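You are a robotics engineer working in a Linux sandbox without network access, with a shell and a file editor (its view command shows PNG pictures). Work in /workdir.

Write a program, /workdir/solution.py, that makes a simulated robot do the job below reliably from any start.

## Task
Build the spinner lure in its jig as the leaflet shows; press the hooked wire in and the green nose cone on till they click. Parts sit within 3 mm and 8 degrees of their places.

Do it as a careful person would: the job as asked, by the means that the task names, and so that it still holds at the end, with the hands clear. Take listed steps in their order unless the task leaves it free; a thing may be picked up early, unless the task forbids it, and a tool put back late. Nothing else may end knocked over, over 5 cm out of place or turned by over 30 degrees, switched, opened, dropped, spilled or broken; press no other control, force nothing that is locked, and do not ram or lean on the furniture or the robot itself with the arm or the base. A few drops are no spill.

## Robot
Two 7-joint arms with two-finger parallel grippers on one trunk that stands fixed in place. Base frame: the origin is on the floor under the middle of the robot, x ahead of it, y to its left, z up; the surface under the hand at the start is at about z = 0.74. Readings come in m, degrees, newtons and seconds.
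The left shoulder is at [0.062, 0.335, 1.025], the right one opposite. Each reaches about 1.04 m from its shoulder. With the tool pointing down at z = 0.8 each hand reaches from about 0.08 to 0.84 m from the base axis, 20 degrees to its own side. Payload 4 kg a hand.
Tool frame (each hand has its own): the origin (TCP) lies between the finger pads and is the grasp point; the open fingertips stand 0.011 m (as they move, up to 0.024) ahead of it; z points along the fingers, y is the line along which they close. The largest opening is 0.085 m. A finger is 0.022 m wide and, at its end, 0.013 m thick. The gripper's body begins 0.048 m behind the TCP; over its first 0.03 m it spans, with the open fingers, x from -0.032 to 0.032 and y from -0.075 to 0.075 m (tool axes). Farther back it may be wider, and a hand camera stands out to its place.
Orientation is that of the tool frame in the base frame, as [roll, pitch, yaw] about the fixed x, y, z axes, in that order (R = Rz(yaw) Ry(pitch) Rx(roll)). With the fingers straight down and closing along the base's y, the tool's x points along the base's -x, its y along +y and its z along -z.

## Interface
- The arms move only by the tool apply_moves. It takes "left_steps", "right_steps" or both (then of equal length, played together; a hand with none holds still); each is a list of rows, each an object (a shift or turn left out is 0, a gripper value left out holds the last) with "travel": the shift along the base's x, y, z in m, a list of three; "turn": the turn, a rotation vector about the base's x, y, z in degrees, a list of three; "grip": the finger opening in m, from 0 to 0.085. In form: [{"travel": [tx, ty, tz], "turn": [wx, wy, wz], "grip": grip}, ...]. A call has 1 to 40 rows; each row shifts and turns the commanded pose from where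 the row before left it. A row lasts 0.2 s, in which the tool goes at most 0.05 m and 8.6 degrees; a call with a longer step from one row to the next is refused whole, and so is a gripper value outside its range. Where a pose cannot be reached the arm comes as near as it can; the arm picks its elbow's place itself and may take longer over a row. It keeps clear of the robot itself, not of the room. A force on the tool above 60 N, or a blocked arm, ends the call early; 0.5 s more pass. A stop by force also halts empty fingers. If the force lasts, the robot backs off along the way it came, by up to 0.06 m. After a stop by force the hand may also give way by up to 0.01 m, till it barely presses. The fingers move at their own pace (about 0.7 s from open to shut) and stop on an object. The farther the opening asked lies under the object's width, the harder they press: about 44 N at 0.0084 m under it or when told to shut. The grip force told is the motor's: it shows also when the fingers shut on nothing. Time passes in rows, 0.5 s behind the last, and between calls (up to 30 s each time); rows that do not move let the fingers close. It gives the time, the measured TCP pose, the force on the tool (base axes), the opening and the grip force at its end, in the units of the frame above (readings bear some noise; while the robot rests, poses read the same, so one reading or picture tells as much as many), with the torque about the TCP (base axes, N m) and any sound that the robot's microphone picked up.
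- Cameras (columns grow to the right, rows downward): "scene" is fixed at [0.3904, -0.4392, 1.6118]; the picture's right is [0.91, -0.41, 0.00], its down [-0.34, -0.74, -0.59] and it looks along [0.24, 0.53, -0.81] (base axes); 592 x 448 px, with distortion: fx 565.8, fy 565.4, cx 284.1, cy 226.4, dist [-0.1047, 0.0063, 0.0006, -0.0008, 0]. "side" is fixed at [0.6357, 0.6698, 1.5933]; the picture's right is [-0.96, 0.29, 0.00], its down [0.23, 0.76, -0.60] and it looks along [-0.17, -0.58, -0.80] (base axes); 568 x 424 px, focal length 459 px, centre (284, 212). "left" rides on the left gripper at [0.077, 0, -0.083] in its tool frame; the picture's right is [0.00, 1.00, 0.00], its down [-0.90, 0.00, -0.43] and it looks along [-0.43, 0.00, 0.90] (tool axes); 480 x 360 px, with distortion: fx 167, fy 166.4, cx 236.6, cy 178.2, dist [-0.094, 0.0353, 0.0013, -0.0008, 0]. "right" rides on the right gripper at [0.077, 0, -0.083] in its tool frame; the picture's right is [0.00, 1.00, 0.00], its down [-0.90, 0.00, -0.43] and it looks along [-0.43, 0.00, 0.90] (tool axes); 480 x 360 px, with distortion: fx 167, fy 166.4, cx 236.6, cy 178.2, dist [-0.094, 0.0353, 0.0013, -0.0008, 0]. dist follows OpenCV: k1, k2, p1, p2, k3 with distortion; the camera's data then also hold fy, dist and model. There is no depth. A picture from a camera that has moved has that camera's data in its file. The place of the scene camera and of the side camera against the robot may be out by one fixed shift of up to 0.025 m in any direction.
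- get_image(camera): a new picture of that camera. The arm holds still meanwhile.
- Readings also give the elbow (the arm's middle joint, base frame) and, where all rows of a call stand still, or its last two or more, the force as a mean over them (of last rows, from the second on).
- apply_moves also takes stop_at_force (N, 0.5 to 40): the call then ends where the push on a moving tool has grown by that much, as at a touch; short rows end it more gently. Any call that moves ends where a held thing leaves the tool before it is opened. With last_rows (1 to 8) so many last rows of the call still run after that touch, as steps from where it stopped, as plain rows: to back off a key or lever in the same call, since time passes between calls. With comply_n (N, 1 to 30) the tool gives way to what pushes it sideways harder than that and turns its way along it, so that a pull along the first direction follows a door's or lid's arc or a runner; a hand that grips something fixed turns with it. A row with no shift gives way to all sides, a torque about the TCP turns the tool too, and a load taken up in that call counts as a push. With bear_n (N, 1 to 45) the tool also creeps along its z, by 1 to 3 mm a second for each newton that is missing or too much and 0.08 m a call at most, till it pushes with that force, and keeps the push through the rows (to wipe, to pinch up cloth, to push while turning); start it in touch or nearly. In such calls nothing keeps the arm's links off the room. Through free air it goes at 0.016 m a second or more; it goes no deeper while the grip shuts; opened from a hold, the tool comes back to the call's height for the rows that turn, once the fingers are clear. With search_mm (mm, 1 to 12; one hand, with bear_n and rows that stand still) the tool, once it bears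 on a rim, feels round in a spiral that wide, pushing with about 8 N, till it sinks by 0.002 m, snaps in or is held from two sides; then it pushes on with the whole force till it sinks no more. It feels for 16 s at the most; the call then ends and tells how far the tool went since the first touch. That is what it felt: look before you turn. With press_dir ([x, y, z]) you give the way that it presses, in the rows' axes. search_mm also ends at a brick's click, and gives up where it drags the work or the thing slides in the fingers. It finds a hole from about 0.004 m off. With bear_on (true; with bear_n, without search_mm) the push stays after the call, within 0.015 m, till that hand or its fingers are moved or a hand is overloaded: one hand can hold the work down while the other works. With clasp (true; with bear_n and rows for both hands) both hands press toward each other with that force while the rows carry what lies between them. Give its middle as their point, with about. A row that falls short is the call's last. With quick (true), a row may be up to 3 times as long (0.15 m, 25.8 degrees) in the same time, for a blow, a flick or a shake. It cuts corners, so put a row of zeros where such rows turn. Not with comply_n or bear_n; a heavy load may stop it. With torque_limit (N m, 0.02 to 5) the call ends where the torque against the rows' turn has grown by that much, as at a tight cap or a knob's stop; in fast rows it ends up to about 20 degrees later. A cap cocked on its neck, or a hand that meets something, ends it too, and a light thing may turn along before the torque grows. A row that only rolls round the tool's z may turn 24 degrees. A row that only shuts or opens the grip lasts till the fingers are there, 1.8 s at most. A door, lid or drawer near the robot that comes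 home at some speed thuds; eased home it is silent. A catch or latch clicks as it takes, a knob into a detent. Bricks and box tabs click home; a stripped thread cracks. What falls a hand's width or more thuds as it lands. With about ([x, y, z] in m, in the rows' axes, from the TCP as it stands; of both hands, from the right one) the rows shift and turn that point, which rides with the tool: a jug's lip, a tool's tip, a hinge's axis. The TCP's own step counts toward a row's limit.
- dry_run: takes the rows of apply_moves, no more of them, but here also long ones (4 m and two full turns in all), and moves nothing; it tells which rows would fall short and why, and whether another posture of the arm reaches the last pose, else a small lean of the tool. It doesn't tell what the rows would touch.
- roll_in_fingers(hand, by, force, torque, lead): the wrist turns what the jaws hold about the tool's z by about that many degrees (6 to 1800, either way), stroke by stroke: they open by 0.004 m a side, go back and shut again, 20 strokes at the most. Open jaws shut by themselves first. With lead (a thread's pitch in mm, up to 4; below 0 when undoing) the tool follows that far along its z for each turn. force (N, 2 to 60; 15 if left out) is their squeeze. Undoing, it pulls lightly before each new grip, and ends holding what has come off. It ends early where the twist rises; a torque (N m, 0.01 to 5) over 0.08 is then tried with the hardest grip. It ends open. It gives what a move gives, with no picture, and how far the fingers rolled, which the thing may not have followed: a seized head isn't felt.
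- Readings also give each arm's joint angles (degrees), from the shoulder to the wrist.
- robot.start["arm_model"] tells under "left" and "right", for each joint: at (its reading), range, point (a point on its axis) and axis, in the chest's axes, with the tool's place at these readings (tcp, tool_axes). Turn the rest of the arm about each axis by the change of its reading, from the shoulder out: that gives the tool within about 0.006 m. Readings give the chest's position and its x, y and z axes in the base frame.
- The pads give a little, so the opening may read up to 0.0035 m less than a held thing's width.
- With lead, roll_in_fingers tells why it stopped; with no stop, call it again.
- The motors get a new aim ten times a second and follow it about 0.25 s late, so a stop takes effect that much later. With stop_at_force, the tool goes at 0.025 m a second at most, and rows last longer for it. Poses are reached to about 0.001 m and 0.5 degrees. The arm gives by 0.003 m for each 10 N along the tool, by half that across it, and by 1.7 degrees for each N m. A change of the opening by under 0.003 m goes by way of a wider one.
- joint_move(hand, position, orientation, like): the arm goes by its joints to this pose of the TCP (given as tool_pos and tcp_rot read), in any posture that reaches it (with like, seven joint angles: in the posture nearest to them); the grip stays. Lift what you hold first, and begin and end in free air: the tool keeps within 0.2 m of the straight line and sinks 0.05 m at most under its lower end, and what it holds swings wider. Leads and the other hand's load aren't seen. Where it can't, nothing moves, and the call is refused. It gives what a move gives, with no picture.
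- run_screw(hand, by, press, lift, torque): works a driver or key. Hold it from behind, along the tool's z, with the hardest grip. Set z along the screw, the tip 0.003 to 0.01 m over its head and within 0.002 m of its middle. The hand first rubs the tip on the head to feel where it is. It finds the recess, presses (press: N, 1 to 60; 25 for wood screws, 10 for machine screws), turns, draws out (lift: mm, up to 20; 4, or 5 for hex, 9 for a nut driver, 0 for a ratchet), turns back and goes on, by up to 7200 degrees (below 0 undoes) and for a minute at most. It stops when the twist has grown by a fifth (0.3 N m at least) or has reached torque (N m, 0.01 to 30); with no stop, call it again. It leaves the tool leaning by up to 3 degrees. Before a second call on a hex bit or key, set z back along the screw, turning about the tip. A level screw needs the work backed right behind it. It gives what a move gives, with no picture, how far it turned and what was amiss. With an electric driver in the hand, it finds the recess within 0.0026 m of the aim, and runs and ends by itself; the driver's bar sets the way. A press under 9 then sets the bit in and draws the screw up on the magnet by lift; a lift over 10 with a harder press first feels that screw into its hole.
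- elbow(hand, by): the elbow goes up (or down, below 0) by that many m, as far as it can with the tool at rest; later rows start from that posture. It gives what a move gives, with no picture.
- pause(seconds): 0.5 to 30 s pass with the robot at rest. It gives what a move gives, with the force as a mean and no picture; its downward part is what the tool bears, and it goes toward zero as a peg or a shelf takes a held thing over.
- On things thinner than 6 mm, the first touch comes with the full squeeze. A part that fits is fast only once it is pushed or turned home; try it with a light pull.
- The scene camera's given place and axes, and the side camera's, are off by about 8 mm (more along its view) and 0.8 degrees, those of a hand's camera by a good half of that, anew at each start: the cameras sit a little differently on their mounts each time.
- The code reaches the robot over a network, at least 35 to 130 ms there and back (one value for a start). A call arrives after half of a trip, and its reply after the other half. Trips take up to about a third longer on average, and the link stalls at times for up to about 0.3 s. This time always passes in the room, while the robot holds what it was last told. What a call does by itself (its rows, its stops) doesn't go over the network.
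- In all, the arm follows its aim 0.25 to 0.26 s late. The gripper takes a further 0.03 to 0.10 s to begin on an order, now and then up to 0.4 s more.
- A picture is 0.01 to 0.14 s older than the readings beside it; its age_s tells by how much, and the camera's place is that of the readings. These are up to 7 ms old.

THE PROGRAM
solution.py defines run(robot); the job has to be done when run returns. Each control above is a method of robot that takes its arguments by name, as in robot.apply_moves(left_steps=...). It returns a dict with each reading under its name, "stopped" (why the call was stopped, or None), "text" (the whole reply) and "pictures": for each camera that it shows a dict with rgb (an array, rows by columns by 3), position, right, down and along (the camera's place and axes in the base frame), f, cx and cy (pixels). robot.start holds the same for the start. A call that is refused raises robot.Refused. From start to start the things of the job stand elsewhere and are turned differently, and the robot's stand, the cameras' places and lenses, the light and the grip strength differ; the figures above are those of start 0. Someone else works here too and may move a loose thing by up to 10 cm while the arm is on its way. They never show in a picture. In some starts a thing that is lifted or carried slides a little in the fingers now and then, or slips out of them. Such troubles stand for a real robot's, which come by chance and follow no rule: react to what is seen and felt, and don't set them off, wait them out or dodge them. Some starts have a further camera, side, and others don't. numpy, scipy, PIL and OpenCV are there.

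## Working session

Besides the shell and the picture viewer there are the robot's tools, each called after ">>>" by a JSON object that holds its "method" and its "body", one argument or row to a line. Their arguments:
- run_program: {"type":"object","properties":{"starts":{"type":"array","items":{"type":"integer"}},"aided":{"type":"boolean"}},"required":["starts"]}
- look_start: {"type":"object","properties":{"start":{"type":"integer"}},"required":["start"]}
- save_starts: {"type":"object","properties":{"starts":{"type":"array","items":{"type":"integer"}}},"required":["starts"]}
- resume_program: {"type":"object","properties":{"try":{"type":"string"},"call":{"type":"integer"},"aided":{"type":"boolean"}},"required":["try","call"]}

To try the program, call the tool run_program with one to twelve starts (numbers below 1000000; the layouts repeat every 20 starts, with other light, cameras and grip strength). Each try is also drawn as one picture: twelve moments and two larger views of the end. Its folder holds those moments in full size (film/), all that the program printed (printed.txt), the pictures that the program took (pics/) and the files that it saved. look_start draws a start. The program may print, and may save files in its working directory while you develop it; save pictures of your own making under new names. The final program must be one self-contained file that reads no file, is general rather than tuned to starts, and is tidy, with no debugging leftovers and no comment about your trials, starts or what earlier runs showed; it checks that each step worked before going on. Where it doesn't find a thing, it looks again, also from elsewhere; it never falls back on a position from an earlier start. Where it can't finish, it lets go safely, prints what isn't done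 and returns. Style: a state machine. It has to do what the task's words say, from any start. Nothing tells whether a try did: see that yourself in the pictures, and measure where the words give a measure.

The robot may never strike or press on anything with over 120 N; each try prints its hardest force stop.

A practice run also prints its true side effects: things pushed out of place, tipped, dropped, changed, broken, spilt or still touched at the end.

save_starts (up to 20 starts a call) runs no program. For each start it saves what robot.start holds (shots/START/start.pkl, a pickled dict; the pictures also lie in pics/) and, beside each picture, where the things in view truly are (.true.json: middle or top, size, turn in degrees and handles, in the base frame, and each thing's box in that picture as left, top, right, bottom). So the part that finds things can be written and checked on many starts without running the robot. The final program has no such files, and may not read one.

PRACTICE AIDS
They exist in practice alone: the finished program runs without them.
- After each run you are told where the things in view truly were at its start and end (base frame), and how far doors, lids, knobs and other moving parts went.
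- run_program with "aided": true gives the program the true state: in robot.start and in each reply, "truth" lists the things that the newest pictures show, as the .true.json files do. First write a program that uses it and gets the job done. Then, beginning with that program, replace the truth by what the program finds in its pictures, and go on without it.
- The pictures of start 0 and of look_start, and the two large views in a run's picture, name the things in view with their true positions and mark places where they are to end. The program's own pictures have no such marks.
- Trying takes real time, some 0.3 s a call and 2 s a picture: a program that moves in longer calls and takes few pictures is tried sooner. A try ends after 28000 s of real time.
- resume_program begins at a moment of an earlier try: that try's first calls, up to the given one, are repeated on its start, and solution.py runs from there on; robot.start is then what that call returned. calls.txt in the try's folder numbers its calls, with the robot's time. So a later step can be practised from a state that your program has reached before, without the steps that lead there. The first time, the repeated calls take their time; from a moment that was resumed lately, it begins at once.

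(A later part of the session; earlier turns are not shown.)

View /workdir/v/a.png

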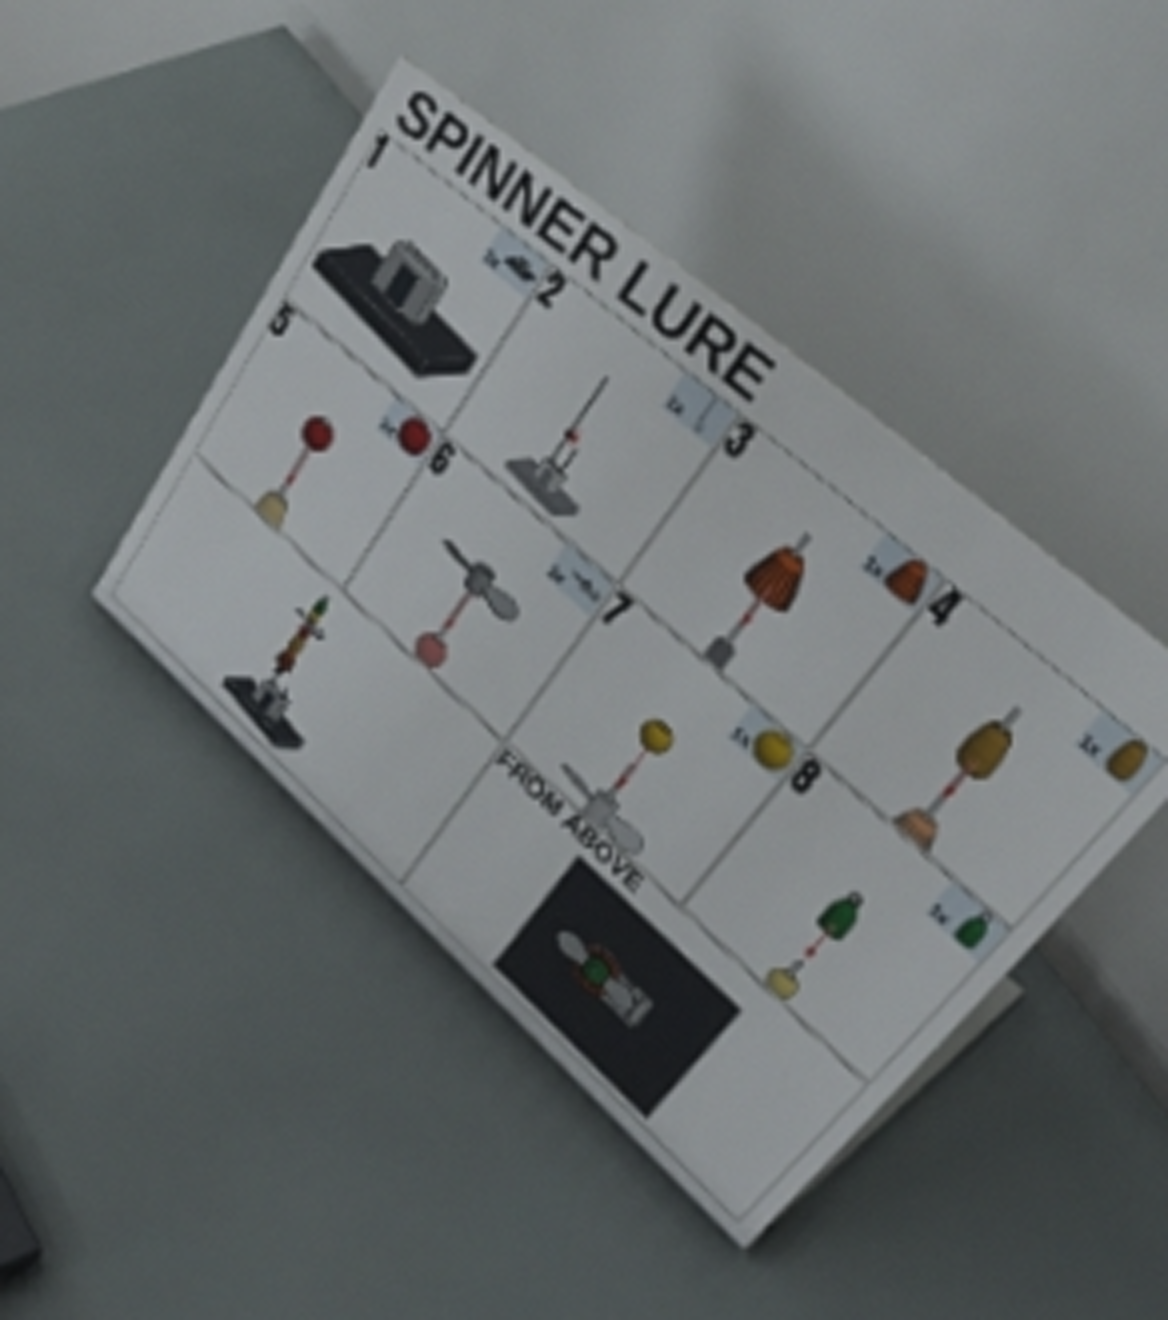

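View /workdir/v/m0.png

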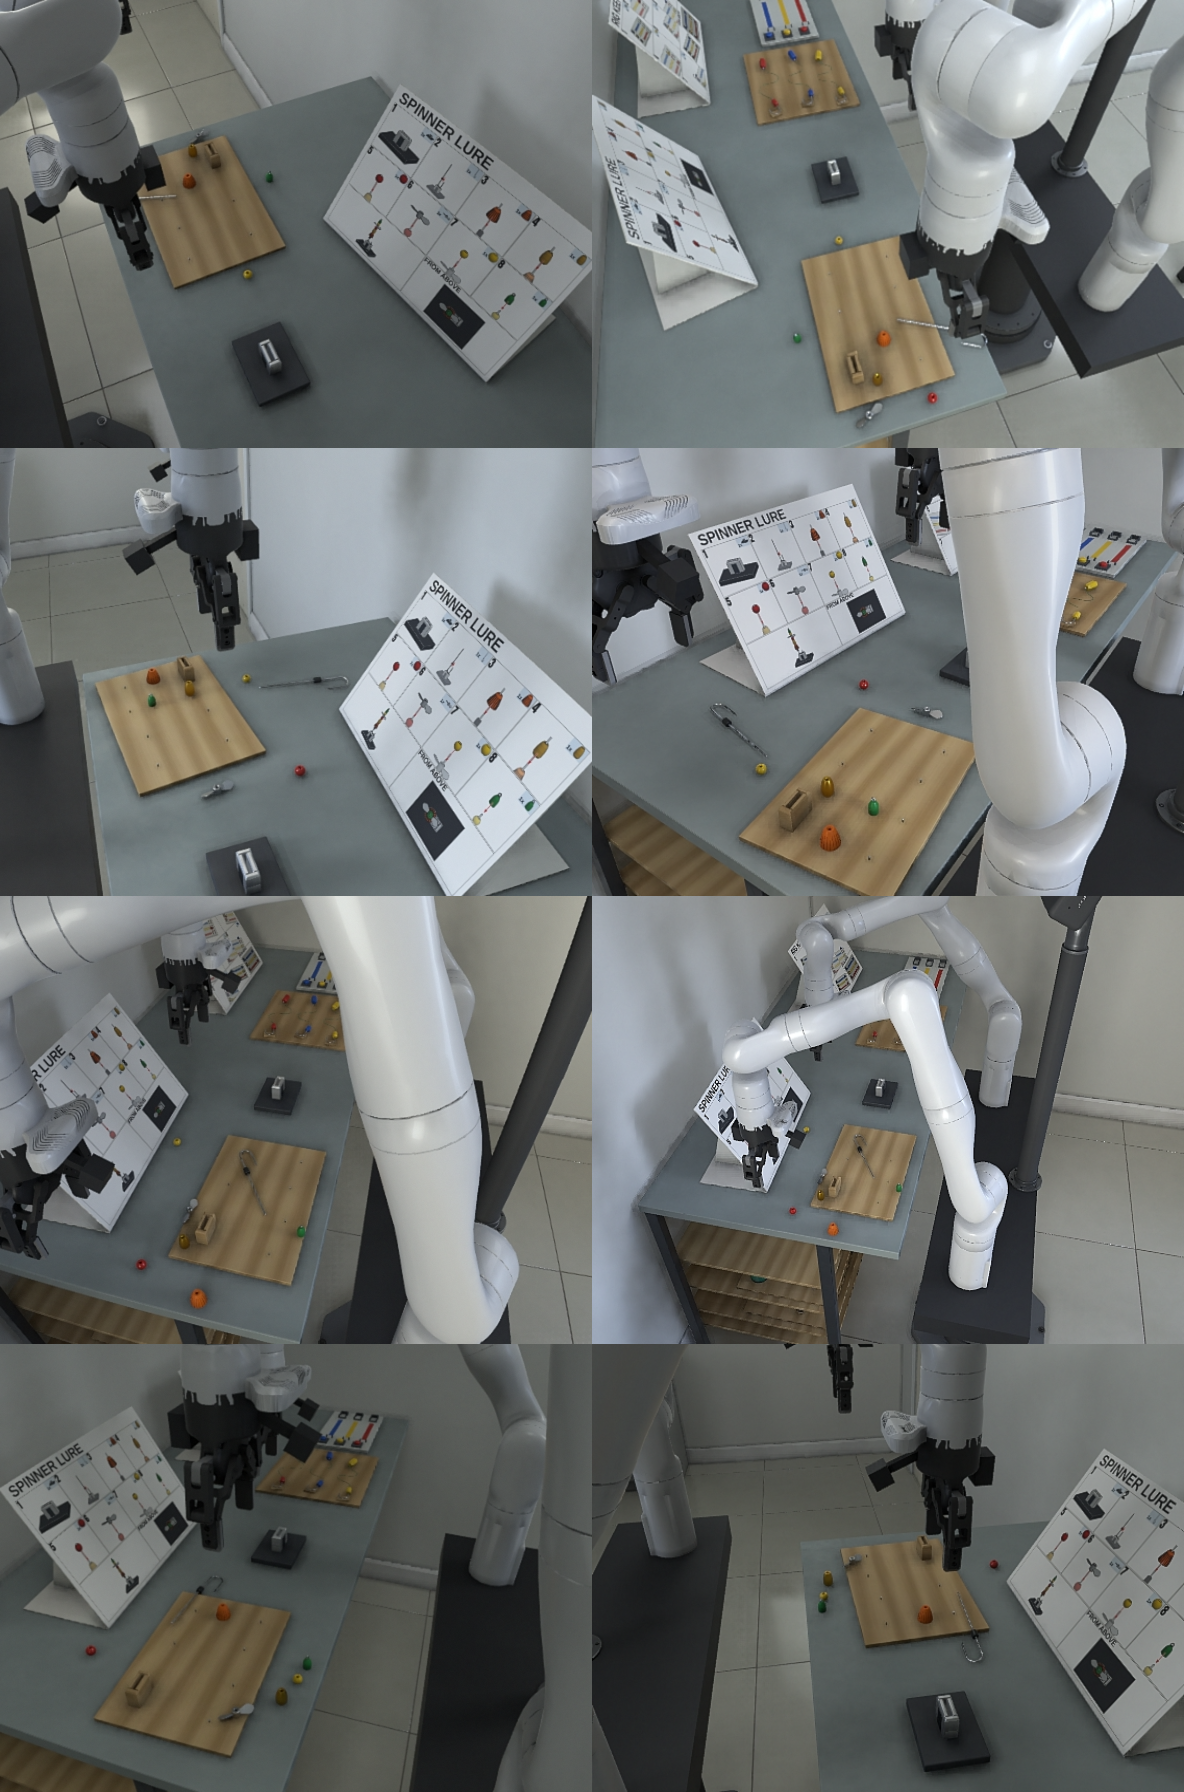

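View /workdir/v/m8.png

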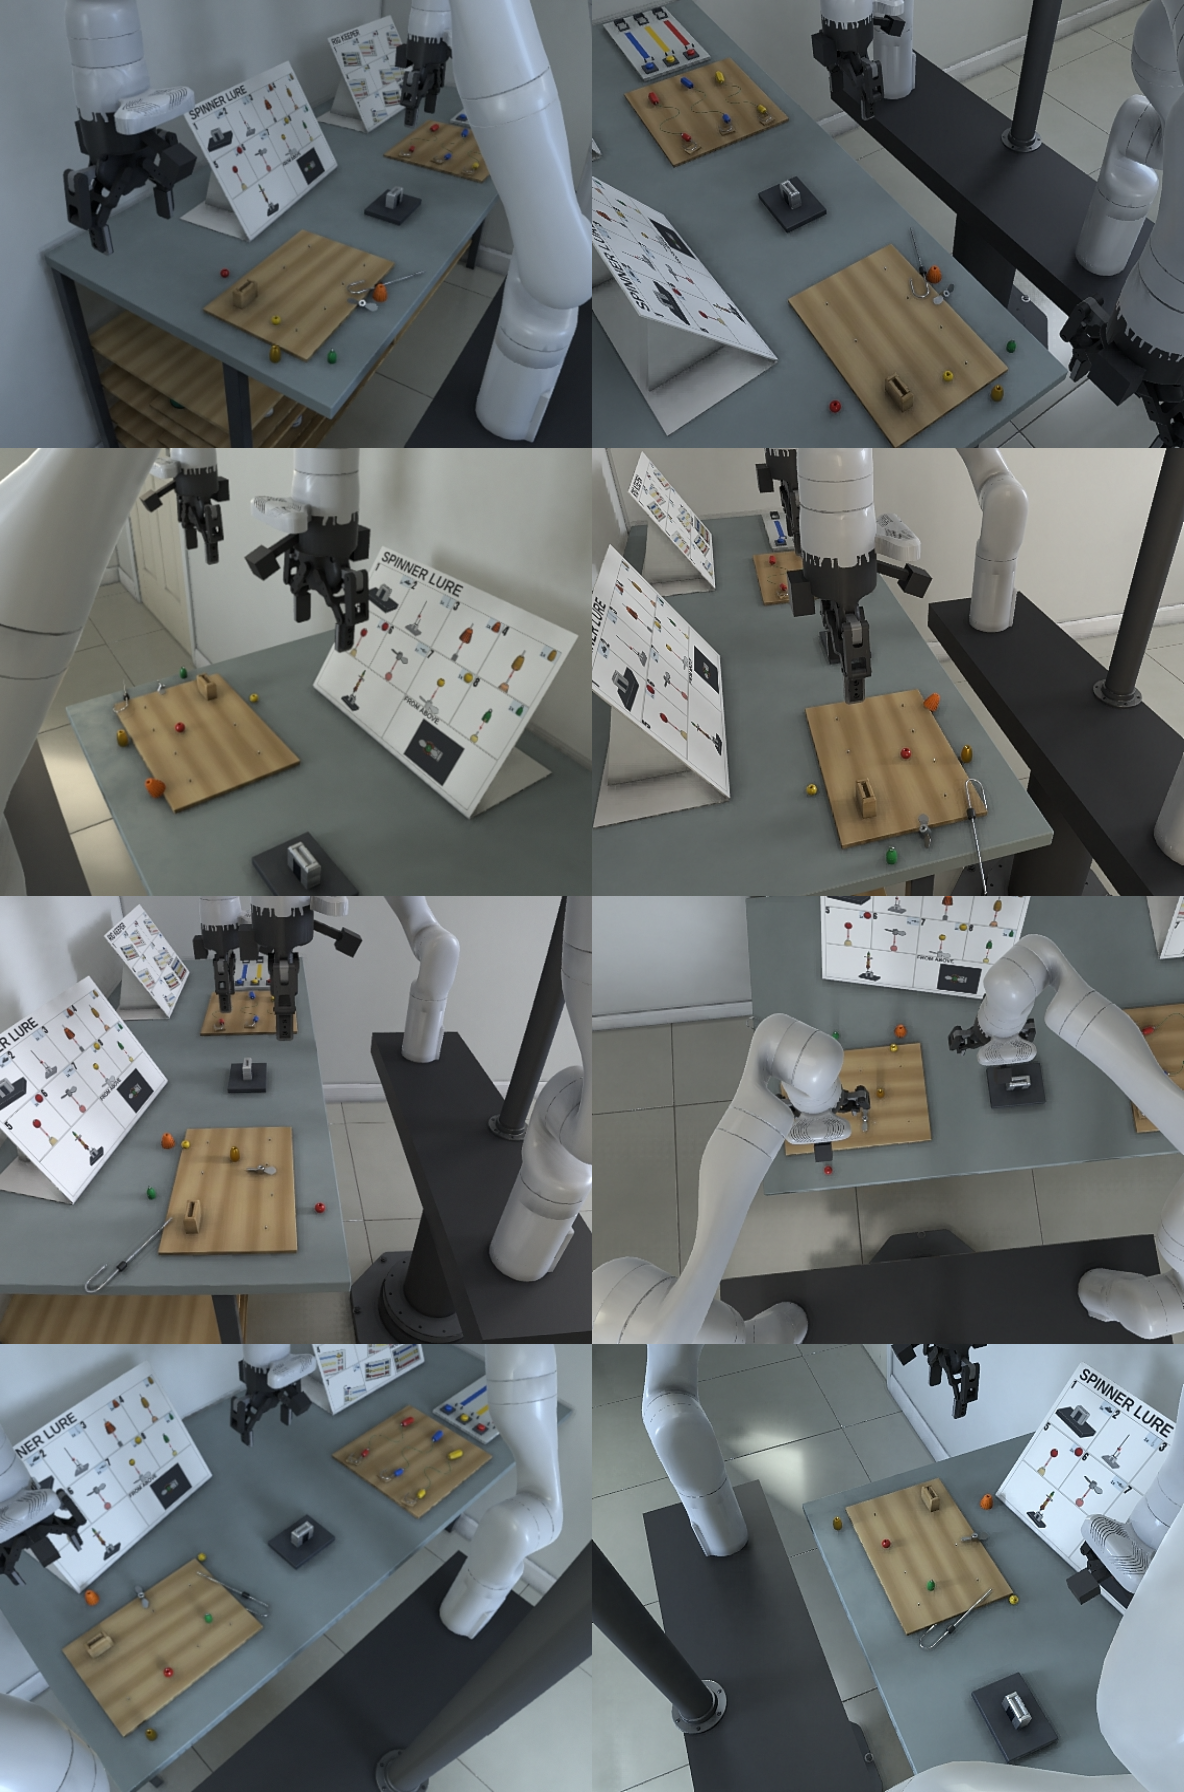

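```bash
cd /workdir; python3 - <<'E'
import json,glob
for s in range(16,20):
    T={}
    for f in glob.glob(f'/workdir/shots/{s}/pics/*.true.json'):
        for t in json.load(open(f))['things']: T[t['name']]=t
    print(s)
    for n in sorted(T):
        t=T[n]; print('   ',[v for k,v in t.items() if k!='box'])
E
```

```text
16
    ['blue beaded hook', [0.362, -0.526, 0.756], [0.067, 0.033, 0.014], -96.0, 0, [0.749, 0.763]]
    ['blue rig braid', [0.37, -0.628, 0.75], [[0.349, -0.558, 0.756], [0.366, -0.7, 0.757], [0.366, -0.7, 0.757], [0.349, -0.558, 0.756]], 0.757]
    ['brass lure body', [0.51, 0.001, 0.754], [0.019, 0.019, 0.028], 39.0, 0, [0.74, 0.768]]
    ['hooked wire', [0.252, 0.052, 0.75], [0.034, 0.012, 0.175], 105.0, 84, [0.734, 0.765]]
    ['lure jig', [0.36, -0.215, 0.766], [0.12, 0.09, 0.052], -90.0, 0, [0.74, 0.792]]
    ['lure leaflet', [0.698, 0.081, 0.873], [0.42, 0.193, 0.265], -75.0, 0, [0.74, 1.005]]
    ['lure parts board', [0.37, 0.145, 0.761], [0.32, 0.22, 0.043], -90.0, 0, [0.74, 0.783]]
    ['lure propeller', [0.52, 0.059, 0.747], [0.056, 0.014, 0.014], 76.0, 0, [0.74, 0.754]]
    ['lure skirt', [0.226, 0.252, 0.753], [0.027, 0.027, 0.026], -114.0, 0, [0.74, 0.766]]
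    ['nose cone', [0.383, 0.008, 0.763], [0.015, 0.015, 0.027], -135.0, 0, [0.749, 0.776]]
    ['red bead', [0.274, 0.326, 0.747], [0.018, 0.018, 0.015], 94.0, 180, [0.74, 0.755]]
    ['red beaded hook', [0.459, -0.512, 0.756], [0.067, 0.033, 0.014], -76.0, 0, [0.749, 0.763]]
    ['red rig braid', [0.458, -0.619, 0.75], [[0.43, -0.655, 0.75], [0.462, -0.684, 0.757], [0.484, -0.586, 0.75], [0.458, -0.547, 0.756]], 0.757]
    ['rig parts board', [0.37, -0.625, 0.747], [0.32, 0.28, 0.015], -90.0, 0, [0.74, 0.755]]
    ['yellow bead', [0.349, 0.033, 0.755], [0.016, 0.016, 0.013], -65.0, 0, [0.749, 0.762]]
    ['yellow beaded hook', [0.277, -0.508, 0.756], [0.067, 0.033, 0.014], -82.0, 0, [0.749, 0.763]]
17
    ['brass lure body', [0.409, -0.104, 0.754], [0.019, 0.019, 0.028], 129.0, 0, [0.74, 0.768]]
    ['hooked wire', [0.464, 0.042, 0.75], [0.034, 0.012, 0.175], -59.0, 96, [0.731, 0.769]]
    ['lure jig', [0.51, -0.315, 0.766], [0.12, 0.09, 0.052], -90.0, 0, [0.74, 0.792]]
    ['lure leaflet', [0.848, -0.067, 0.873], [0.42, 0.193, 0.265], -80.0, 0, [0.74, 1.005]]
    ['lure parts board', [0.552, 0.057, 0.761], [0.32, 0.22, 0.043], -84.0, 0, [0.74, 0.783]]
    ['lure propeller', [0.362, 0.057, 0.747], [0.056, 0.014, 0.014], 163.0, 0, [0.74, 0.754]]
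    ['lure skirt', [0.661, 0.038, 0.762], [0.027, 0.027, 0.026], -82.0, 0, [0.749, 0.775]]
    ['nose cone', [0.652, 0.092, 0.763], [0.015, 0.015, 0.027], -112.0, 0, [0.749, 0.776]]
    ['red bead', [0.481, -0.026, 0.756], [0.018, 0.018, 0.015], -138.0, 0, [0.749, 0.764]]
    ['yellow bead', [0.595, 0.251, 0.746], [0.016, 0.016, 0.013], -179.0, 0, [0.74, 0.753]]
18
    ['brass lure body', [0.553, -0.156, 0.754], [0.019, 0.019, 0.028], 135.0, 0, [0.74, 0.768]]
    ['hooked wire', [0.647, 0.158, 0.743], [0.034, 0.012, 0.175], 164.0, 92, [0.73, 0.756]]
    ['lure jig', [0.51, -0.315, 0.766], [0.12, 0.09, 0.052], -90.0, 0, [0.74, 0.792]]
    ['lure parts board', [0.459, 0.038, 0.761], [0.32, 0.22, 0.043], -90.0, 0, [0.74, 0.783]]
    ['lure propeller', [0.562, 0.196, 0.756], [0.056, 0.014, 0.014], 152.0, 0, [0.749, 0.763]]
    ['lure skirt', [0.449, -0.081, 0.762], [0.027, 0.027, 0.026], 48.0, 0, [0.749, 0.775]]
    ['nose cone', [0.499, 0.09, 0.763], [0.015, 0.015, 0.027], 146.0, 0, [0.749, 0.776]]
    ['red bead', [0.588, -0.104, 0.749], [0.018, 0.018, 0.015], 80.0, 136, [0.736, 0.762]]
    ['yellow bead', [0.498, 0.006, 0.755], [0.016, 0.016, 0.013], -82.0, 0, [0.749, 0.762]]
19
    ['brass lure body', [0.489, 0.201, 0.763], [0.019, 0.019, 0.028], 36.0, 0, [0.749, 0.777]]
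    ['hooked wire', [0.315, 0.063, 0.749], [0.034, 0.012, 0.175], 164.0, 90, [0.735, 0.763]]
    ['lure jig', [0.41, -0.215, 0.766], [0.12, 0.09, 0.052], -90.0, 0, [0.74, 0.792]]
    ['lure leaflet', [0.765, -0.04, 0.873], [0.42, 0.193, 0.265], -95.0, 0, [0.74, 1.005]]
    ['lure parts board', [0.42, 0.145, 0.761], [0.32, 0.22, 0.043], -90.0, 0, [0.74, 0.783]]
    ['lure propeller', [0.624, 0.205, 0.747], [0.056, 0.014, 0.014], -1.0, 0, [0.74, 0.754]]
    ['lure skirt', [0.404, -0.03, 0.753], [0.027, 0.027, 0.026], 84.0, 0, [0.74, 0.766]]
    ['nose cone', [0.256, 0.078, 0.754], [0.015, 0.015, 0.027], 146.0, 0, [0.74, 0.767]]
    ['red bead', [0.554, 0.159, 0.747], [0.018, 0.018, 0.015], 45.0, 0, [0.74, 0.755]]
    ['red beaded hook', [0.509, -0.512, 0.756], [0.067, 0.033, 0.014], -76.0, 0, [0.749, 0.763]]
    ['yellow bead', [0.425, 0.021, 0.755], [0.016, 0.016, 0.013], -152.0, 0, [0.749, 0.762]]
```

>>> {"method": "look_start", "body": {
  "start": 10
}}

```text
time: 0.0
left_tool_pos: [0.4228, 0.1803, 1.084]
left_tcp_rot: [-180.0, 0.0, 180.0]
left_wrist_force: [-0.5, 0.6, -0.3]
left_wrist_torque: [-0.01, 0.0, -0.01]
left_finger_gap: 0.0853
left_grasp_force: 0.0
left_joint angles: [-7.6, 14.8, -39.2, 85.8, 9.4, 82.7, 148.1]
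left_elbow: [0.1636, 0.3477, 1.4353]
right_tool_pos: [0.5313, -0.1147, 0.9954]
right_tcp_rot: [-180.0, 0.0, -180.0]
right_wrist_force: [0.9, 0.4, -0.6]
right_wrist_torque: [-0.03, 0.0, 0.04]
right_finger_gap: 0.0855
right_grasp_force: 0.0
right_joint angles: [6.6, 34.4, -32.1, 73.6, 17.9, 76.9, 141.9]
right_elbow: [0.2924, -0.3101, 1.3721]
chest position: [0.0, 0.0003, 1.0249]
chest axes: [[1.0, 0.0004, 0.0], [-0.0004, 1.0, 0.0], [0.0, 0.0, 1.0]]
pictures: runs/002_start10/pics/000_scene.png, runs/002_start10/pics/000_right.png, runs/002_start10/pics/000_left.png, runs/002_start10/pics/000_side.png
```

```bash
mkdir -p /workdir/dev; cd /workdir/dev; cat > xlib.py <<'E'
import numpy as np, cv2, pickle, time, os
from scipy.spatial.transform import Rotation as Rot
np.set_printoptions(precision=4, suppress=True, linewidth=200)
DOWN = np.diag([-1.0, 1.0, -1.0])
CAM_P = np.array([0.077, 0, -0.083])
CAM_R = np.array([[0, 1, 0], [-0.903, 0, -0.43], [-0.43, 0, 0.903]]).T
def rz(a): return Rot.from_euler('z', a, degrees=True).as_matrix()
def ry(a): return Rot.from_euler('y', a, degrees=True).as_matrix()
def rx(a): return Rot.from_euler('x', a, degrees=True).as_matrix()
def ori(yaw, tilt=0):
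    "fingers lean toward heading yaw by tilt, camera on the upper side for tilt<0"
    return rz(yaw) @ ry(-tilt) @ DOWN
class X:
    def __init__(s, robot):
        s.r = robot; s.last = robot.start; s.n = 0; s.truth = {}; s.log=[]
        s.upd(robot.start)
    def upd(s, o):
        if 'left_tool_pos' in o: s.last = o
        for t in o.get('truth', []) or []: s.truth[t['name']] = t
        return o
    def pose(s, h):
        return np.array(s.last[h + '_tool_pos']), Rot.from_euler('xyz', s.last[h + '_tcp_rot'], degrees=True).as_matrix()
    def rows(s, h, p, R=None, grip=None, step=0.045, ang=8.0):
        p0, R0 = s.pose(h)
        d = np.array(p) - p0
        w = Rot.from_matrix(R @ R0.T).as_rotvec(degrees=True) if R is not None else np.zeros(3)
        n = int(max(1, np.ceil(np.linalg.norm(d) / step), np.ceil(np.linalg.norm(w) / ang)))
        rows = [{'travel': (d / n).tolist(), 'turn': (w / n).tolist()} for _ in range(n)]
        if grip is not None: rows[0]['grip'] = grip
        return rows
    def go(s, h, p, R=None, grip=None, step=0.045, ang=8.0, **k):
        rows = s.rows(h, p, R, grip, step, ang)
        for i in range(0, len(rows), 40):
            o = s.upd(s.r.apply_moves(**{h + '_steps': rows[i:i + 40]}, **k))
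            if o['stopped']: print('STOP', o['stopped']); break
        p1, R1 = s.pose(h)
        e = p1 - p; a = Rot.from_matrix(R1 @ R.T).magnitude() * 57.3 if R is not None else 0
        print(h, 'go', np.array(p), 'err mm', np.round(e * 1000, 1), 'deg %.1f' % a, 'F', o[h + '_wrist_force'], 'q', o[h + '_joint angles'], 't', o['time'])
        return o
    def grip(s, h, g):
        o = s.upd(s.r.apply_moves(**{h + '_steps': [{'grip': g}]}))
        print(h, 'grip', g, o[h + '_finger_gap'], o[h + '_grasp_force'], o[h + '_wrist_force'])
        return o
    def pic(s, cam, tag=''):
        o = s.upd(s.r.get_image(camera=cam))
        p = dict(o['pictures'][cam]); p['tag'] = tag; p['cam'] = cam
        p['read'] = {k: v for k, v in s.last.items() if k not in ('pictures', 'arm_model', 'text')}
        p['truth'] = dict(s.truth)
        pickle.dump(p, open('p%03d.pkl' % s.n, 'wb')); s.n += 1
        return p
    def aim(s, h, target, dist, yaw, tilt, off=0):
        "put the camera dist from target, the target off degrees above the optical axis"
        R = ori(yaw, tilt)
        d = R @ CAM_R @ np.array([0, -np.sin(np.radians(off)), np.cos(np.radians(off))])
        return np.array(target) - d * dist - R @ CAM_P, R
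E
cat > e1.py <<'E'
def run(robot):
    x = X(robot)
    print(os.getcwd(), os.listdir('.'), os.path.exists('/workdir/dev/xlib.py'), [a for a in dir(robot) if a[0] != '_'])
    print(robot.start.keys()); print(robot.start.get('truth'))
    o = robot.get_image(camera='left'); print(o.keys(), o['text'])
    o = x.go('right', [0.45,-0.2,0.95], ori(0)); print(o.keys(), o['text'], o['pictures'].keys())
    J = np.array(x.truth['lure jig']['centre']); J[2]=0.792
    # jig from above
    for yaw,dz,dx in [(0,0.86,0.0),(0,0.83,0.0),(0,0.80,0.077),(0,0.775,0.09)]:
        p0,_=x.pose('right')
        x.go('right', [J[0]+dx,J[1],max(dz,0.84)], ori(yaw))
        x.go('right', [J[0]+dx,J[1],dz], ori(yaw)); x.pic('right','jig')
    x.go('right', [J[0]+0.09,J[1],0.85], ori(0))
    for yaw in (45,90,-45,-90):
        d = rz(yaw)@np.array([0.03,0,0])
        x.go('right', [J[0]+d[0],J[1]+d[1],0.83], ori(yaw)); x.pic('right','jig')
    x.go('right', [0.45,-0.2,0.95], ori(0))
    x.go('right', [0.60,-0.12,0.93], ori(0,25)); x.pic('right','leaflet')
    x.go('right', [0.66,-0.12,0.86], ori(0,25)); x.pic('right','leaflet')
    x.go('right', [0.66,0.0,0.86], ori(0,25)); x.pic('right','leaflet')
    x.go('right', [0.4,-0.3,1.0], ori(0))
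    x.go('left', [0.5,0.15,1.0], ori(0))
    for n in ['lure skirt','brass lure body','lure propeller','red bead','yellow bead','nose cone','hooked wire']:
        c=np.array(x.truth[n]['centre'])
        for dx,z in [(0.0,0.80),(0.05,0.80)]:
            x.go('left',[c[0]+dx,c[1],0.83],ori(0))
            x.go('left',[c[0]+dx,c[1],z],ori(0)); x.pic('left',n)
        x.go('left',[c[0]+dx,c[1],0.83],ori(0))
E
cat xlib.py e1.py > ../solution.py
```

```text
(no output)
```

View /workdir/runs/002_start10/pics/000_scene.png

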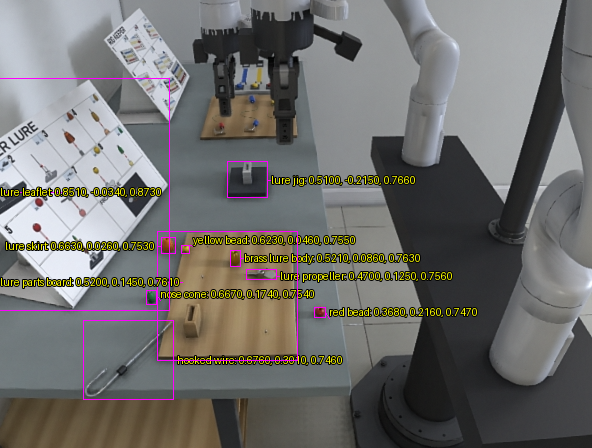

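>>> {"method": "run_program", "body": {
  "starts": [10],
  "aided": true
}}

```text
start 10: the program ran to its end; ended at 71 s after 81 calls; force stops 0; side effects: none; picture: runs/003_start10/film.png
truly, at the start (base frame, m): lure skirt middle [0.663, 0.026, 0.753], turned -14.0 degrees; brass lure body middle [0.521, 0.086, 0.763], turned -129.0 degrees; red bead middle [0.368, 0.216, 0.747], turned 113.0 degrees; lure propeller middle [0.47, 0.125, 0.756], turned -8.0 degrees; yellow bead middle [0.623, 0.046, 0.755], turned -93.0 degrees; hooked wire middle [0.676, 0.301, 0.746], turned -34.0 degrees; nose cone middle [0.667, 0.174, 0.754], turned -54.0 degrees; lure jig middle [0.51, -0.215, 0.766], turned -90.0 degrees; lure parts board middle [0.52, 0.145, 0.761], turned -90.0 degrees; lure leaflet middle [0.851, -0.034, 0.873], turned -104.0 degrees
truly, at the end (base frame, m): lure skirt middle [0.663, 0.026, 0.753], turned -14.0 degrees; brass lure body middle [0.521, 0.086, 0.763], turned -129.0 degrees; red bead middle [0.368, 0.216, 0.747], turned 113.0 degrees; lure propeller middle [0.47, 0.125, 0.756], turned -8.0 degrees; yellow bead middle [0.623, 0.046, 0.755], turned -93.0 degrees; hooked wire middle [0.676, 0.301, 0.746], turned -34.0 degrees; nose cone middle [0.667, 0.174, 0.754], turned -54.0 degrees; lure parts board middle [0.52, 0.145, 0.761], turned -90.0 degrees; lure jig middle [0.51, -0.215, 0.766], turned -90.0 degrees; yellow beaded hook middle [0.427, -0.508, 0.756], turned -82.0 degrees; lure leaflet middle [0.851, -0.034, 0.873], turned -104.0 degrees; blue beaded hook middle [0.512, -0.525, 0.756], turned -96.0 degrees; red beaded hook middle [0.609, -0.512, 0.756], turned -76.0 degrees; yellow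 rig braid middle [0.441, -0.613, 0.75]; rig parts board middle [0.52, -0.625, 0.747], turned -90.0 degrees; blue rig braid middle [0.521, -0.628, 0.75]
 0.1 -0.1 -0.7] deg 0.0 F [-0.2, -0.4, -0.4] q [-1.4, 32.0, -28.9, 126.6, 32.4, 28.5, 127.2] t 52.1
left go [0.418 0.216 0.83 ] err mm [-2.1 -1.2  0.2] deg 0.1 F [-0.2, -0.2, 0.0] q [-5.9, 32.1, -32.7, 116.7, 27.2, 38.7, 135.5] t 53.1
left go [0.418 0.216 0.8  ] err mm [-0.8 -1.6  0.5] deg 0.1 F [-0.1, 0.3, 0.0] q [-3.3, 35.6, -29.4, 118.1, 30.9, 33.8, 132.3] t 54.0
left go [0.418 0.216 0.83 ] err mm [1.7 1.3 0.3] deg 0.3 F [-0.6, -0.2, -0.2] q [-6.7, 32.6, -33.2, 116.0, 27.5, 39.5, 135.9] t 55.6
left go [0.623 0.046 0.83 ] err mm [-0.4 -1.7 -0.3] deg 0.4 F [0.2, 0.2, -0.6] q [15.0, 58.6, -29.4, 57.8, 26.5, 69.8, 138.7] t 57.4
left go [0.623 0.046 0.8  ] err mm [1.4 1.6 2.5] deg 0.6 F [-0.6, -0.5, -0.5] q [14.8, 59.8, -28.7, 60.5, 27.6, 65.4, 137.7] t 58.1
left go [0.673 0.046 0.83 ] err mm [-2.6  2.   1.3] deg 0.1 F [0.8, -0.4, 0.3] q [15.9, 64.5, -29.0, 43.1, 26.7, 77.1, 144.2] t 59.2
left go [0.673 0.046 0.8  ] err mm [ 1.  -1.   0.5] deg 0.1 F [0.4, -1.0, 0.5] q [16.1, 66.9, -28.6, 43.5, 27.1, 74.1, 143.9] t 60.0
left go [0.673 0.046 0.83 ] err mm [-1.5  0.  -2.7] deg 0.3 F [-0.3, 0.4, 0.5] q [15.9, 64.8, -29.1, 43.1, 26.6, 76.5, 144.2] t 60.9
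left go [0.667 0.174 0.83 ] err mm [ 0.9 -2.7 -1.6] deg 0.3 F [-0.9, -0.3, -1.2] q [2.0, 58.1, -30.2, 59.6, 27.0, 68.4, 150.5] t 62.1
left go [0.667 0.174 0.8  ] err mm [1.3 2.7 2.6] deg 0.3 F [-0.3, -0.1, -0.8] q [1.9, 59.8, -29.4, 61.0, 28.0, 65.6, 150.0] t 62.9
left go [0.717 0.174 0.83 ] err mm [ 0.4 -0.2 -2.2] deg 0.5 F [-0.6, -0.1, -0.6] q [4.8, 65.7, -29.4, 41.1, 27.2, 78.2, 155.9] t 63.9
left go [0.717 0.174 0.8  ] err mm [-0.2  1.2 -1.4] deg 0.2 F [0.0, 0.3, -0.8] q [4.3, 66.7, -28.9, 44.5, 27.9, 73.6, 154.9] t 64.8
left go [0.717 0.174 0.83 ] err mm [-1.4 -0.2 -0.2] deg 0.5 F [0.2, -0.5, -0.7] q [4.1, 64.4, -29.6, 43.9, 27.1, 76.1, 155.3] t 65.6
left go [0.676 0.301 0.83 ] err mm [-0.1 -0.5  0.2] deg 0.2 F [0.1, 0.0, -0.6] q [-10.7, 56.7, -30.8, 62.8, 27.5, 67.2, 161.3] t 66.7
left go [0.676 0.301 0.8  ] err mm [-1.2  0.2 -1.4] deg 0.6 F [0.0, -0.3, -1.5] q [-10.2, 58.8, -29.7, 64.4, 28.6, 63.8, 159.7] t 67.6
left go [0.726 0.301 0.83 ] err mm [ 1.1 -1.5  0.7] deg 0.2 F [0.2, -0.4, -0.7] q [-7.0, 64.0, -30.2, 44.8, 27.6, 76.5, 165.7] t 68.7
left go [0.726 0.301 0.8  ] err mm [ 0.8 -0.1  1.6] deg 0.1 F [0.3, 0.1, -0.6] q [-7.3, 65.6, -29.7, 47.0, 28.2, 72.8, 165.1] t 69.6
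left go [0.726 0.301 0.83 ] err mm [-0.6  1.  -0.1] deg 0.4 F [-0.3, 0.0, -0.5] q [-7.6, 63.3, -30.2, 46.8, 27.7, 74.8, 165.3] t 70.5
```

```bash
cd /workdir/runs/003_start10; ls . pics | head -120 | tr '\n' ' '; head -c 7000 printed.txt | cut -c1-900; head -20 calls.txt | cut -c1-200
cat > /workdir/dev/mont.py <<'E'
import sys,pickle,cv2,numpy as np
def mont(ims,cols,out):
    h=max(i.shape[0] for i in ims); w=max(i.shape[1] for i in ims)
    rows=-(-len(ims)//cols); M=np.zeros((rows*h,cols*w,3),np.uint8)
    for k,i in enumerate(ims): M[k//cols*h:k//cols*h+i.shape[0],k%cols*w:k%cols*w+i.shape[1]]=i
    cv2.imwrite(out,M[:,:,::-1])
def project(p,P):
    P=np.atleast_2d(P)-p['position']; z=P@p['along']; x=P@p['right']/z; y=P@p['down']/z
    k1,k2,p1,p2,k3=p.get('dist',np.zeros(5)); r=x*x+y*y; g=1+r*(k1+r*(k2+r*k3))
    return np.stack([p['f']*(x*g+2*p1*x*y+p2*(r+2*x*x))+p['cx'],p.get('fy',p['f'])*(y*g+p1*(r+2*y*y)+2*p2*x*y)+p['cy']],-1)
def crop(p,uv,half,out=400,gain=1):
    s=out/(2*half); M=np.array([[s,0,out/2-s*uv[0]],[0,s,out/2-s*uv[1]]])
    return np.clip(cv2.warpAffine(p['rgb'],M,(out,out),flags=cv2.INTER_CUBIC)*float(gain),0,255).astype(np.uint8)
def load(d,i): return pickle.load(open(f'{d}/p{i:03d}.pkl','rb'))
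E
```

```text
.: calls.txt film film.png p000.pkl p001.pkl p002.pkl p003.pkl p004.pkl p005.pkl p006.pkl p007.pkl p008.pkl p009.pkl p010.pkl p011.pkl p012.pkl p013.pkl p014.pkl p015.pkl p016.pkl p017.pkl p018.pkl p019.pkl p020.pkl p021.pkl p022.pkl p023.pkl p024.pkl pics printed.txt solution.py  pics: 000_left.json 000_left.png 000_right.json 000_right.png 000_scene.json 000_scene.png 000_side.json 000_side.png 001_left.json 001_left.png 005_right.json 005_right.png 008_right.json 008_right.png 012_right.json 012_right.png 015_right.json 015_right.png 019_right.json 019_right.png 021_right.json 021_right.png 024_right.json 024_right.png 026_right.json 026_right.png 030_right.json 030_right.png 032_right.json 032_right.png 034_right.json 034_right.png 041_left.json 041_left.png 044_left.json 044_left.png 049_left.json 049_left.png 052_left.json 052_left.png 057_left.json 057_left.png 060_left.json 060_left.png 065_left.json 065_left.png 068_left.json 068_left.png 073_left.json 073_left.png 076_left.json 076_left.png 081_left.json 081_left.png 084_left.json 084_left.png 088_left.json 088_left.png 092_left.json 092_left.png /workdir/runs/003_start10 ['.link', 'solution.py', 'printed.txt', 'pics'] True ['Refused', 'start']
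dict_keys(['stopped', 'text', 'time', 'left_tool_pos', 'left_tcp_rot', 'left_wrist_force', 'left_wrist_torque', 'left_finger_gap', 'left_grasp_force', 'left_joint angles', 'left_elbow', 'right_tool_pos', 'right_tcp_rot', 'right_wrist_force', 'right_wrist_torque', 'right_finger_gap', 'right_grasp_force', 'right_joint angles', 'right_elbow', 'chest position', 'chest axes', 'truth', 'pictures', 'arm_model'])
[{'name': 'lure skirt', 'centre': [0.663, 0.026, 0.753], 'size': [0.027, 0.027, 0.026], 'yaw': -14.0, 'tilt': 0, 'foot_top_z': [0.74, 0.766]}, {'name': 'brass lure body', 'centre': [0.521, 0.086, 0.763], 'size': [0.019, 0.019, 0.028], 'yaw': -129.0, 'tilt': 0, 'foot_top_z': [0.749, 0.777]}, {'name': 'red bead', 'centre': [0.368, 0.216, 0.747], 'size': [0.018, 0.018, 0.015], 'yaw': 113.0, 'tilt': 0, 'foot_top_z': [0.74, 0.755]}, {'name': 'lure propeller', 'centre': [0.47, 0.125, 0.756], 'size': [0.056, 0.014, 0.014], 'yaw': -8.0, 'tilt': 0, 'foot_top_z': [0.749, 0.763]}, {'name': 'yellow bead', 'centre': [0.623, 0.046, 0.755], 'size': [0.016, 0.016, 0.013], 'yaw': -93.0, 'tilt': 0, 'foot_top_z': [0.749, 0.762]}, {'name': 'hooked wire', 'centre': [0.676, 0.301, 0.746], 'size': [0.034, 0.012, 0.175], 'yaw': -34.0, 'tilt': 87, 'foot_top_z': [0.735, 0.758]}, {'name': 'nose cone', 'centre': [0
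dict_keys(['stopped', 'text', 'taken', 'truth', 'pictures']) taken
right go [ 0.45 -0.2   0.95] err mm [-2.3 -0.2  2.4] deg 0.1 F [-0.3, -0.3, 0.3] q [-6.8, 23.0, -34.5, 100.7, 14.7, 60.7, 147.2] t 1.4
dict_keys(['stopped', 'text', 'time', 'left_tool_pos', 'left_tcp_rot', 'left_wrist_force', 'left_wrist_torque', 'left_finger_gap', 'left_grasp_force', 'left_joint angles', 'left_elbow', 'right_tool_pos', 'right_tcp_rot', 'right_wrist_force', 'right_wrist_torque', 'right_finger_gap', 'right_grasp_force', 'right_joint angles', 'right_elbow', "right joints allow a turn about the tool's z of", 'chest position', 'chest axes', 'truth', 'pictures']) time: 1.4
left_tool_pos: [0.4228, 0.1799, 1.084]
left_tcp_rot: [-180.0, 0.0, 180.0]
left_wrist_force: [-0.2, 0.1, 0.0]
left_wrist_torque: [0.01, 0.0, 0.01]
left_finger_gap: 0.0853
left_grasp_force: 0.0
left_joint angles: [-7.6, 14.8, -39.2, 85.9, 9.4, 82.7, 148.0]
left_elbow: [0.1636, 0.3477, 1.4353]
right_tool_pos: [0.4477, -0.2002, 0.9524]
right_tcp_rot: [179.9, 0.1, -180.0]
right_wrist_force: [-0.3, -0.3, 0.3]
right_wrist_torque: [-0.04, 0.04, -0.04]
right_finger_gap: 0.0855
right_grasp_force: 0.1
right_joint angles: [-6.8, 23.0, -34.5, 100.7, 14.7, 60.7, 147.2]
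right_elbow: [0.2172, -0.3555, 1.4116]
right joints allow a turn about the tool's z of: [360.0, -80.0]
chest position: [0.0, 0.0003, 1.0249]
chest axes: [[1.0, -0.0001, 0.0], [0.0001, 1.0, 0.0], [0.0, 0.0, 1.0]] dict_keys([])
right go [ 0.51  -0.215  0.86 ] err mm [ 1.7  0.4 -2.3] deg 0.2 F [0.8, -0.4, 0.7] q [-4.9, 37.3, -29.6, 97.3, 22.3, 51.5, 146.3] t 2.6
right go [ 0.51  -0.215  0.86 ] err mm [0.3 0.4 0.3] deg 0.0 F [0.2, 0.0, -0.2] q [-5.0, 36.8, -29.7, 97.7, 22.3, 51.5, 146.2] t 3.3
right go [ 0.51  -0.215  0.84 ] err mm [ 1.7 -1.4  0.8] deg 0.1 F [0.2, -0.1, 0.6] q [-4.6, 38.7, -28.8, 98.5, 23.5, 48.9, 145.4] t 4.2
right go [ 0.51  -0.215  0.83 ] err mm [-0.7  0.3  0.5] deg 0.1 F [-0.2, 0.2, 0.1] q [-4.0, 39.4, -28.3, 99.5, 24.2, 47.3, 144.5] t 4.9
right go [ 0.587 -0.215  0.84 ] err mm [1.  0.7 1. ] deg 0.2 F [0.0, -0.2, -1.0] q [-2.8, 46.2, -27.1, 82.0, 22.8, 57.5, 150.6] t 5.9
right go [ 0.587 -0.215  0.8  ] err mm [ 0.3 -0.1  0.9] deg 0.6 F [0.2, -0.1, -0.2] q [-2.3, 49.0, -25.7, 85.0, 25.0, 51.2, 148.7] t 6.8
right go [ 0.6   -0.215  0.84 ] err mm [-1.5  1.1 -1.5] deg 0.1 F [-0.5, -0.5, 0.8] q [-2.8, 47.4, -27.3, 80.1, 23.4, 58.1, 150.7] t 7.6
right go [ 0.6   -0.215  0.775] err mm [ 1.8  0.3 -1.5] deg 0.2 F [0.3, 0.7, 0.9] q [-1.9, 53.3, -25.4, 81.6, 26.2, 51.2, 148.9] t 8.6
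right go [ 0.6   -0.215  0.85 ] err mm [-3.3 -0.4 -2.6] deg 0.1 F [-0.7, -0.1, -0.3] q [-3.4, 46.8, -28.4, 79.8, 23.7, 59.4, 150.5] t 9.6
right go [ 0.5312 -0.1938  0.83  ] err mm [ 1.9 -1.2  2.1] deg 0.3 F [-0.7, 0.0, -0.3] q [-12.3, 48.8, -48.8, 93.3, 42.3, 57.7, 174.4] t 11.5
right go [ 0.51  -0.185  0.83 ] err mm [ 6.8 -2.2  0.5] deg 16.5 F [-0.2, -0.8, 0.0] q [-15.8, 95.5, -116.9, 95.8, 93.1, 117.2, 175.5] t 13.5
right go [ 0.5312 -0.2362  0.83  ] err mm [-0.1 -1.   0.6] deg 0.4 F [-0.1, -0.5, 0.2] q [-27.2, 78.8, -95.0, 95.2, 78.2, 94.0, 65.8] t 17.1
right go [ 0.51  -0.245  0.83 ] err mm [-1.2  0.  -1.2] deg 0.1 F [-0.3, 0.3, 0.3] q [-29.8, 75.6, -92.1, 100.3, 75.5, 89.4, 19.5] t 19.2
right go [ 0.45 -0.2   0.95] err mm [ 0.1 -0.7  2.3] deg 0.3 F [0.6, -0.1, 0.7] q [-26.0, 64.7, -104.2, 99.7, 62.4, 98.1, 101.1] t 22.2
right go [ 0.6  -0.12  0.93] err mm [ 1.1  2.  -2.5] deg 0.5 F [0.6, 0.5, -0.1] q [-13.2, 65.9, -92.1, 94.1, 90.0, 86.7, 97.9] t 23.6
right go [ 0.66 -0.12  0.86] err mm [-0.8  2.5 -0.7] deg 0.3 F [-0.3, 0.4, -0.5] q [-11.8, 73.2, -85.8, 88.3, 97.7, 80.5, 101.9] t 24.6
right go [0.66 0.   0.86] err mm [ 3.8 -4.5  0.2] deg 0.3 F [0.3, 1.0, -0.1] q [4.4, 74.5, -83.5, 73.6, 98.0, 83.2, 101.0] t 26.0
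right go [ 0.4 -0.3  1. ] err mm [ 0.9 -1.8  6.2] deg 0.1 F [0.3, 0.1, 0.8] q [-46.1, 56.9, -112.1, 105.0, 52.0, 99.3, 111.4] t 28.8
left go [0.5  0.15 1.  ] err mm [-0.5  2.3 -1.1] deg 0.0 F [-0.2, 0.1, -1.1] q [-0.7, 29.2, -36.3, 82.7, 17.5, 73.8, 143.0] t 30.8
left go [0.663 0.026 0.83 ] err mm [ 0.3 -0.5  1.1] deg 0.2 F [0.2, 0.3, 0.3] q [18.3, 65.1, -28.8, 41.5, 26.6, 78.0, 142.6] t 32.5
left go [0.663 0.026 0.8  ] err mm [-0.1 -2.3 -2.4] deg 0.2 F [-0.3, -0.1, -0.5] q [18.1, 66.8, -28.4, 44.3, 27.1, 73.4, 141.6] t 34.0
left go [0.713 0.026 0.83 ] err mm [ 1.2 -0.3  2.7] deg 0.1 F [-1.1, -0.1, -0.4] q [22.4, 76.4, -27.6, 12.6, 26.7, 92.2, 151.7] t 35.4
left go [0.713 0.026 0.8  ] err mm [-0.2  0.5  1.2] deg 0.1 F [0.1, 0.3, -1.4] q [21.4, 76.8, -27.4, 18.1, 26.7, 87.2, 150.3] t 36.3
left go [0.713 0.026 0.83 ] err mm [ 1.  -0.3 -0.1] deg 0.1 F [-0.7, 1.0, -1.3] q [22.6, 76.8, -27.1, 12.1, 26.4, 92.4, 151.9] t 37.1
left go [0.521 0.086 0.83 ] err mm [-1.5  0.1 -2.5] deg 0.1 F [0.6, 0.3, -0.5] q [10.5, 45.8, -29.9, 87.6, 26.4, 53.8, 131.2] t 40.0
left go [0.521 0.086 0.8  ] err mm [ 0.  -1.1  0.8] deg 0.4 F [-0.5, -0.7, 0.3] q [10.8, 48.3, -29.2, 88.3, 27.7, 50.6, 130.7] t 40.8
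left go [0.571 0.086 0.83 ] err mm [ 2.2 -1.1 -0.3] deg 0.2 F [0.3, -0.1, -0.2] q [10.0,
1 0.1 s get_image
2 1.4 s apply_moves
3 2.6 s apply_moves
4 3.3 s apply_moves
5 3.4 s get_image
6 4.2 s apply_moves
7 4.9 s apply_moves
8 4.9 s get_image
9 5.9 s apply_moves
10 6.8 s apply_moves
11 6.9 s get_image
12 7.6 s apply_moves
13 8.6 s apply_moves
14 8.6 s get_image
15 9.6 s apply_moves
16 11.5 s apply_moves
17 11.5 s get_image
18 13.5 s apply_moves
19 13.6 s get_image
20 17.1 s apply_moves
```

```bash
cd /workdir/dev; python3 - <<'E'
from mont import *
d='../runs/003_start10'
P=[load(d,i) for i in range(25)]
mont([crop(p,project(p,[0.51,-0.215,0.78])[0],55,380,1.5) for p in P[:8]],4,'../v/a.png')
mont([cv2.resize(p['rgb'],None,fx=1.6,fy=1.6,interpolation=cv2.INTER_CUBIC) for p in P[8:11]+[P[1]]],2,'../v/b.png')
mont([crop(p,project(p,p['truth'][p['tag']]['centre'])[0],{'hooked wire':130,'lure propeller':50}.get(p['tag'],28),300,1.3) for p in P[11:]],5,'../v/c.png')
E
```

```text
(no output)
```

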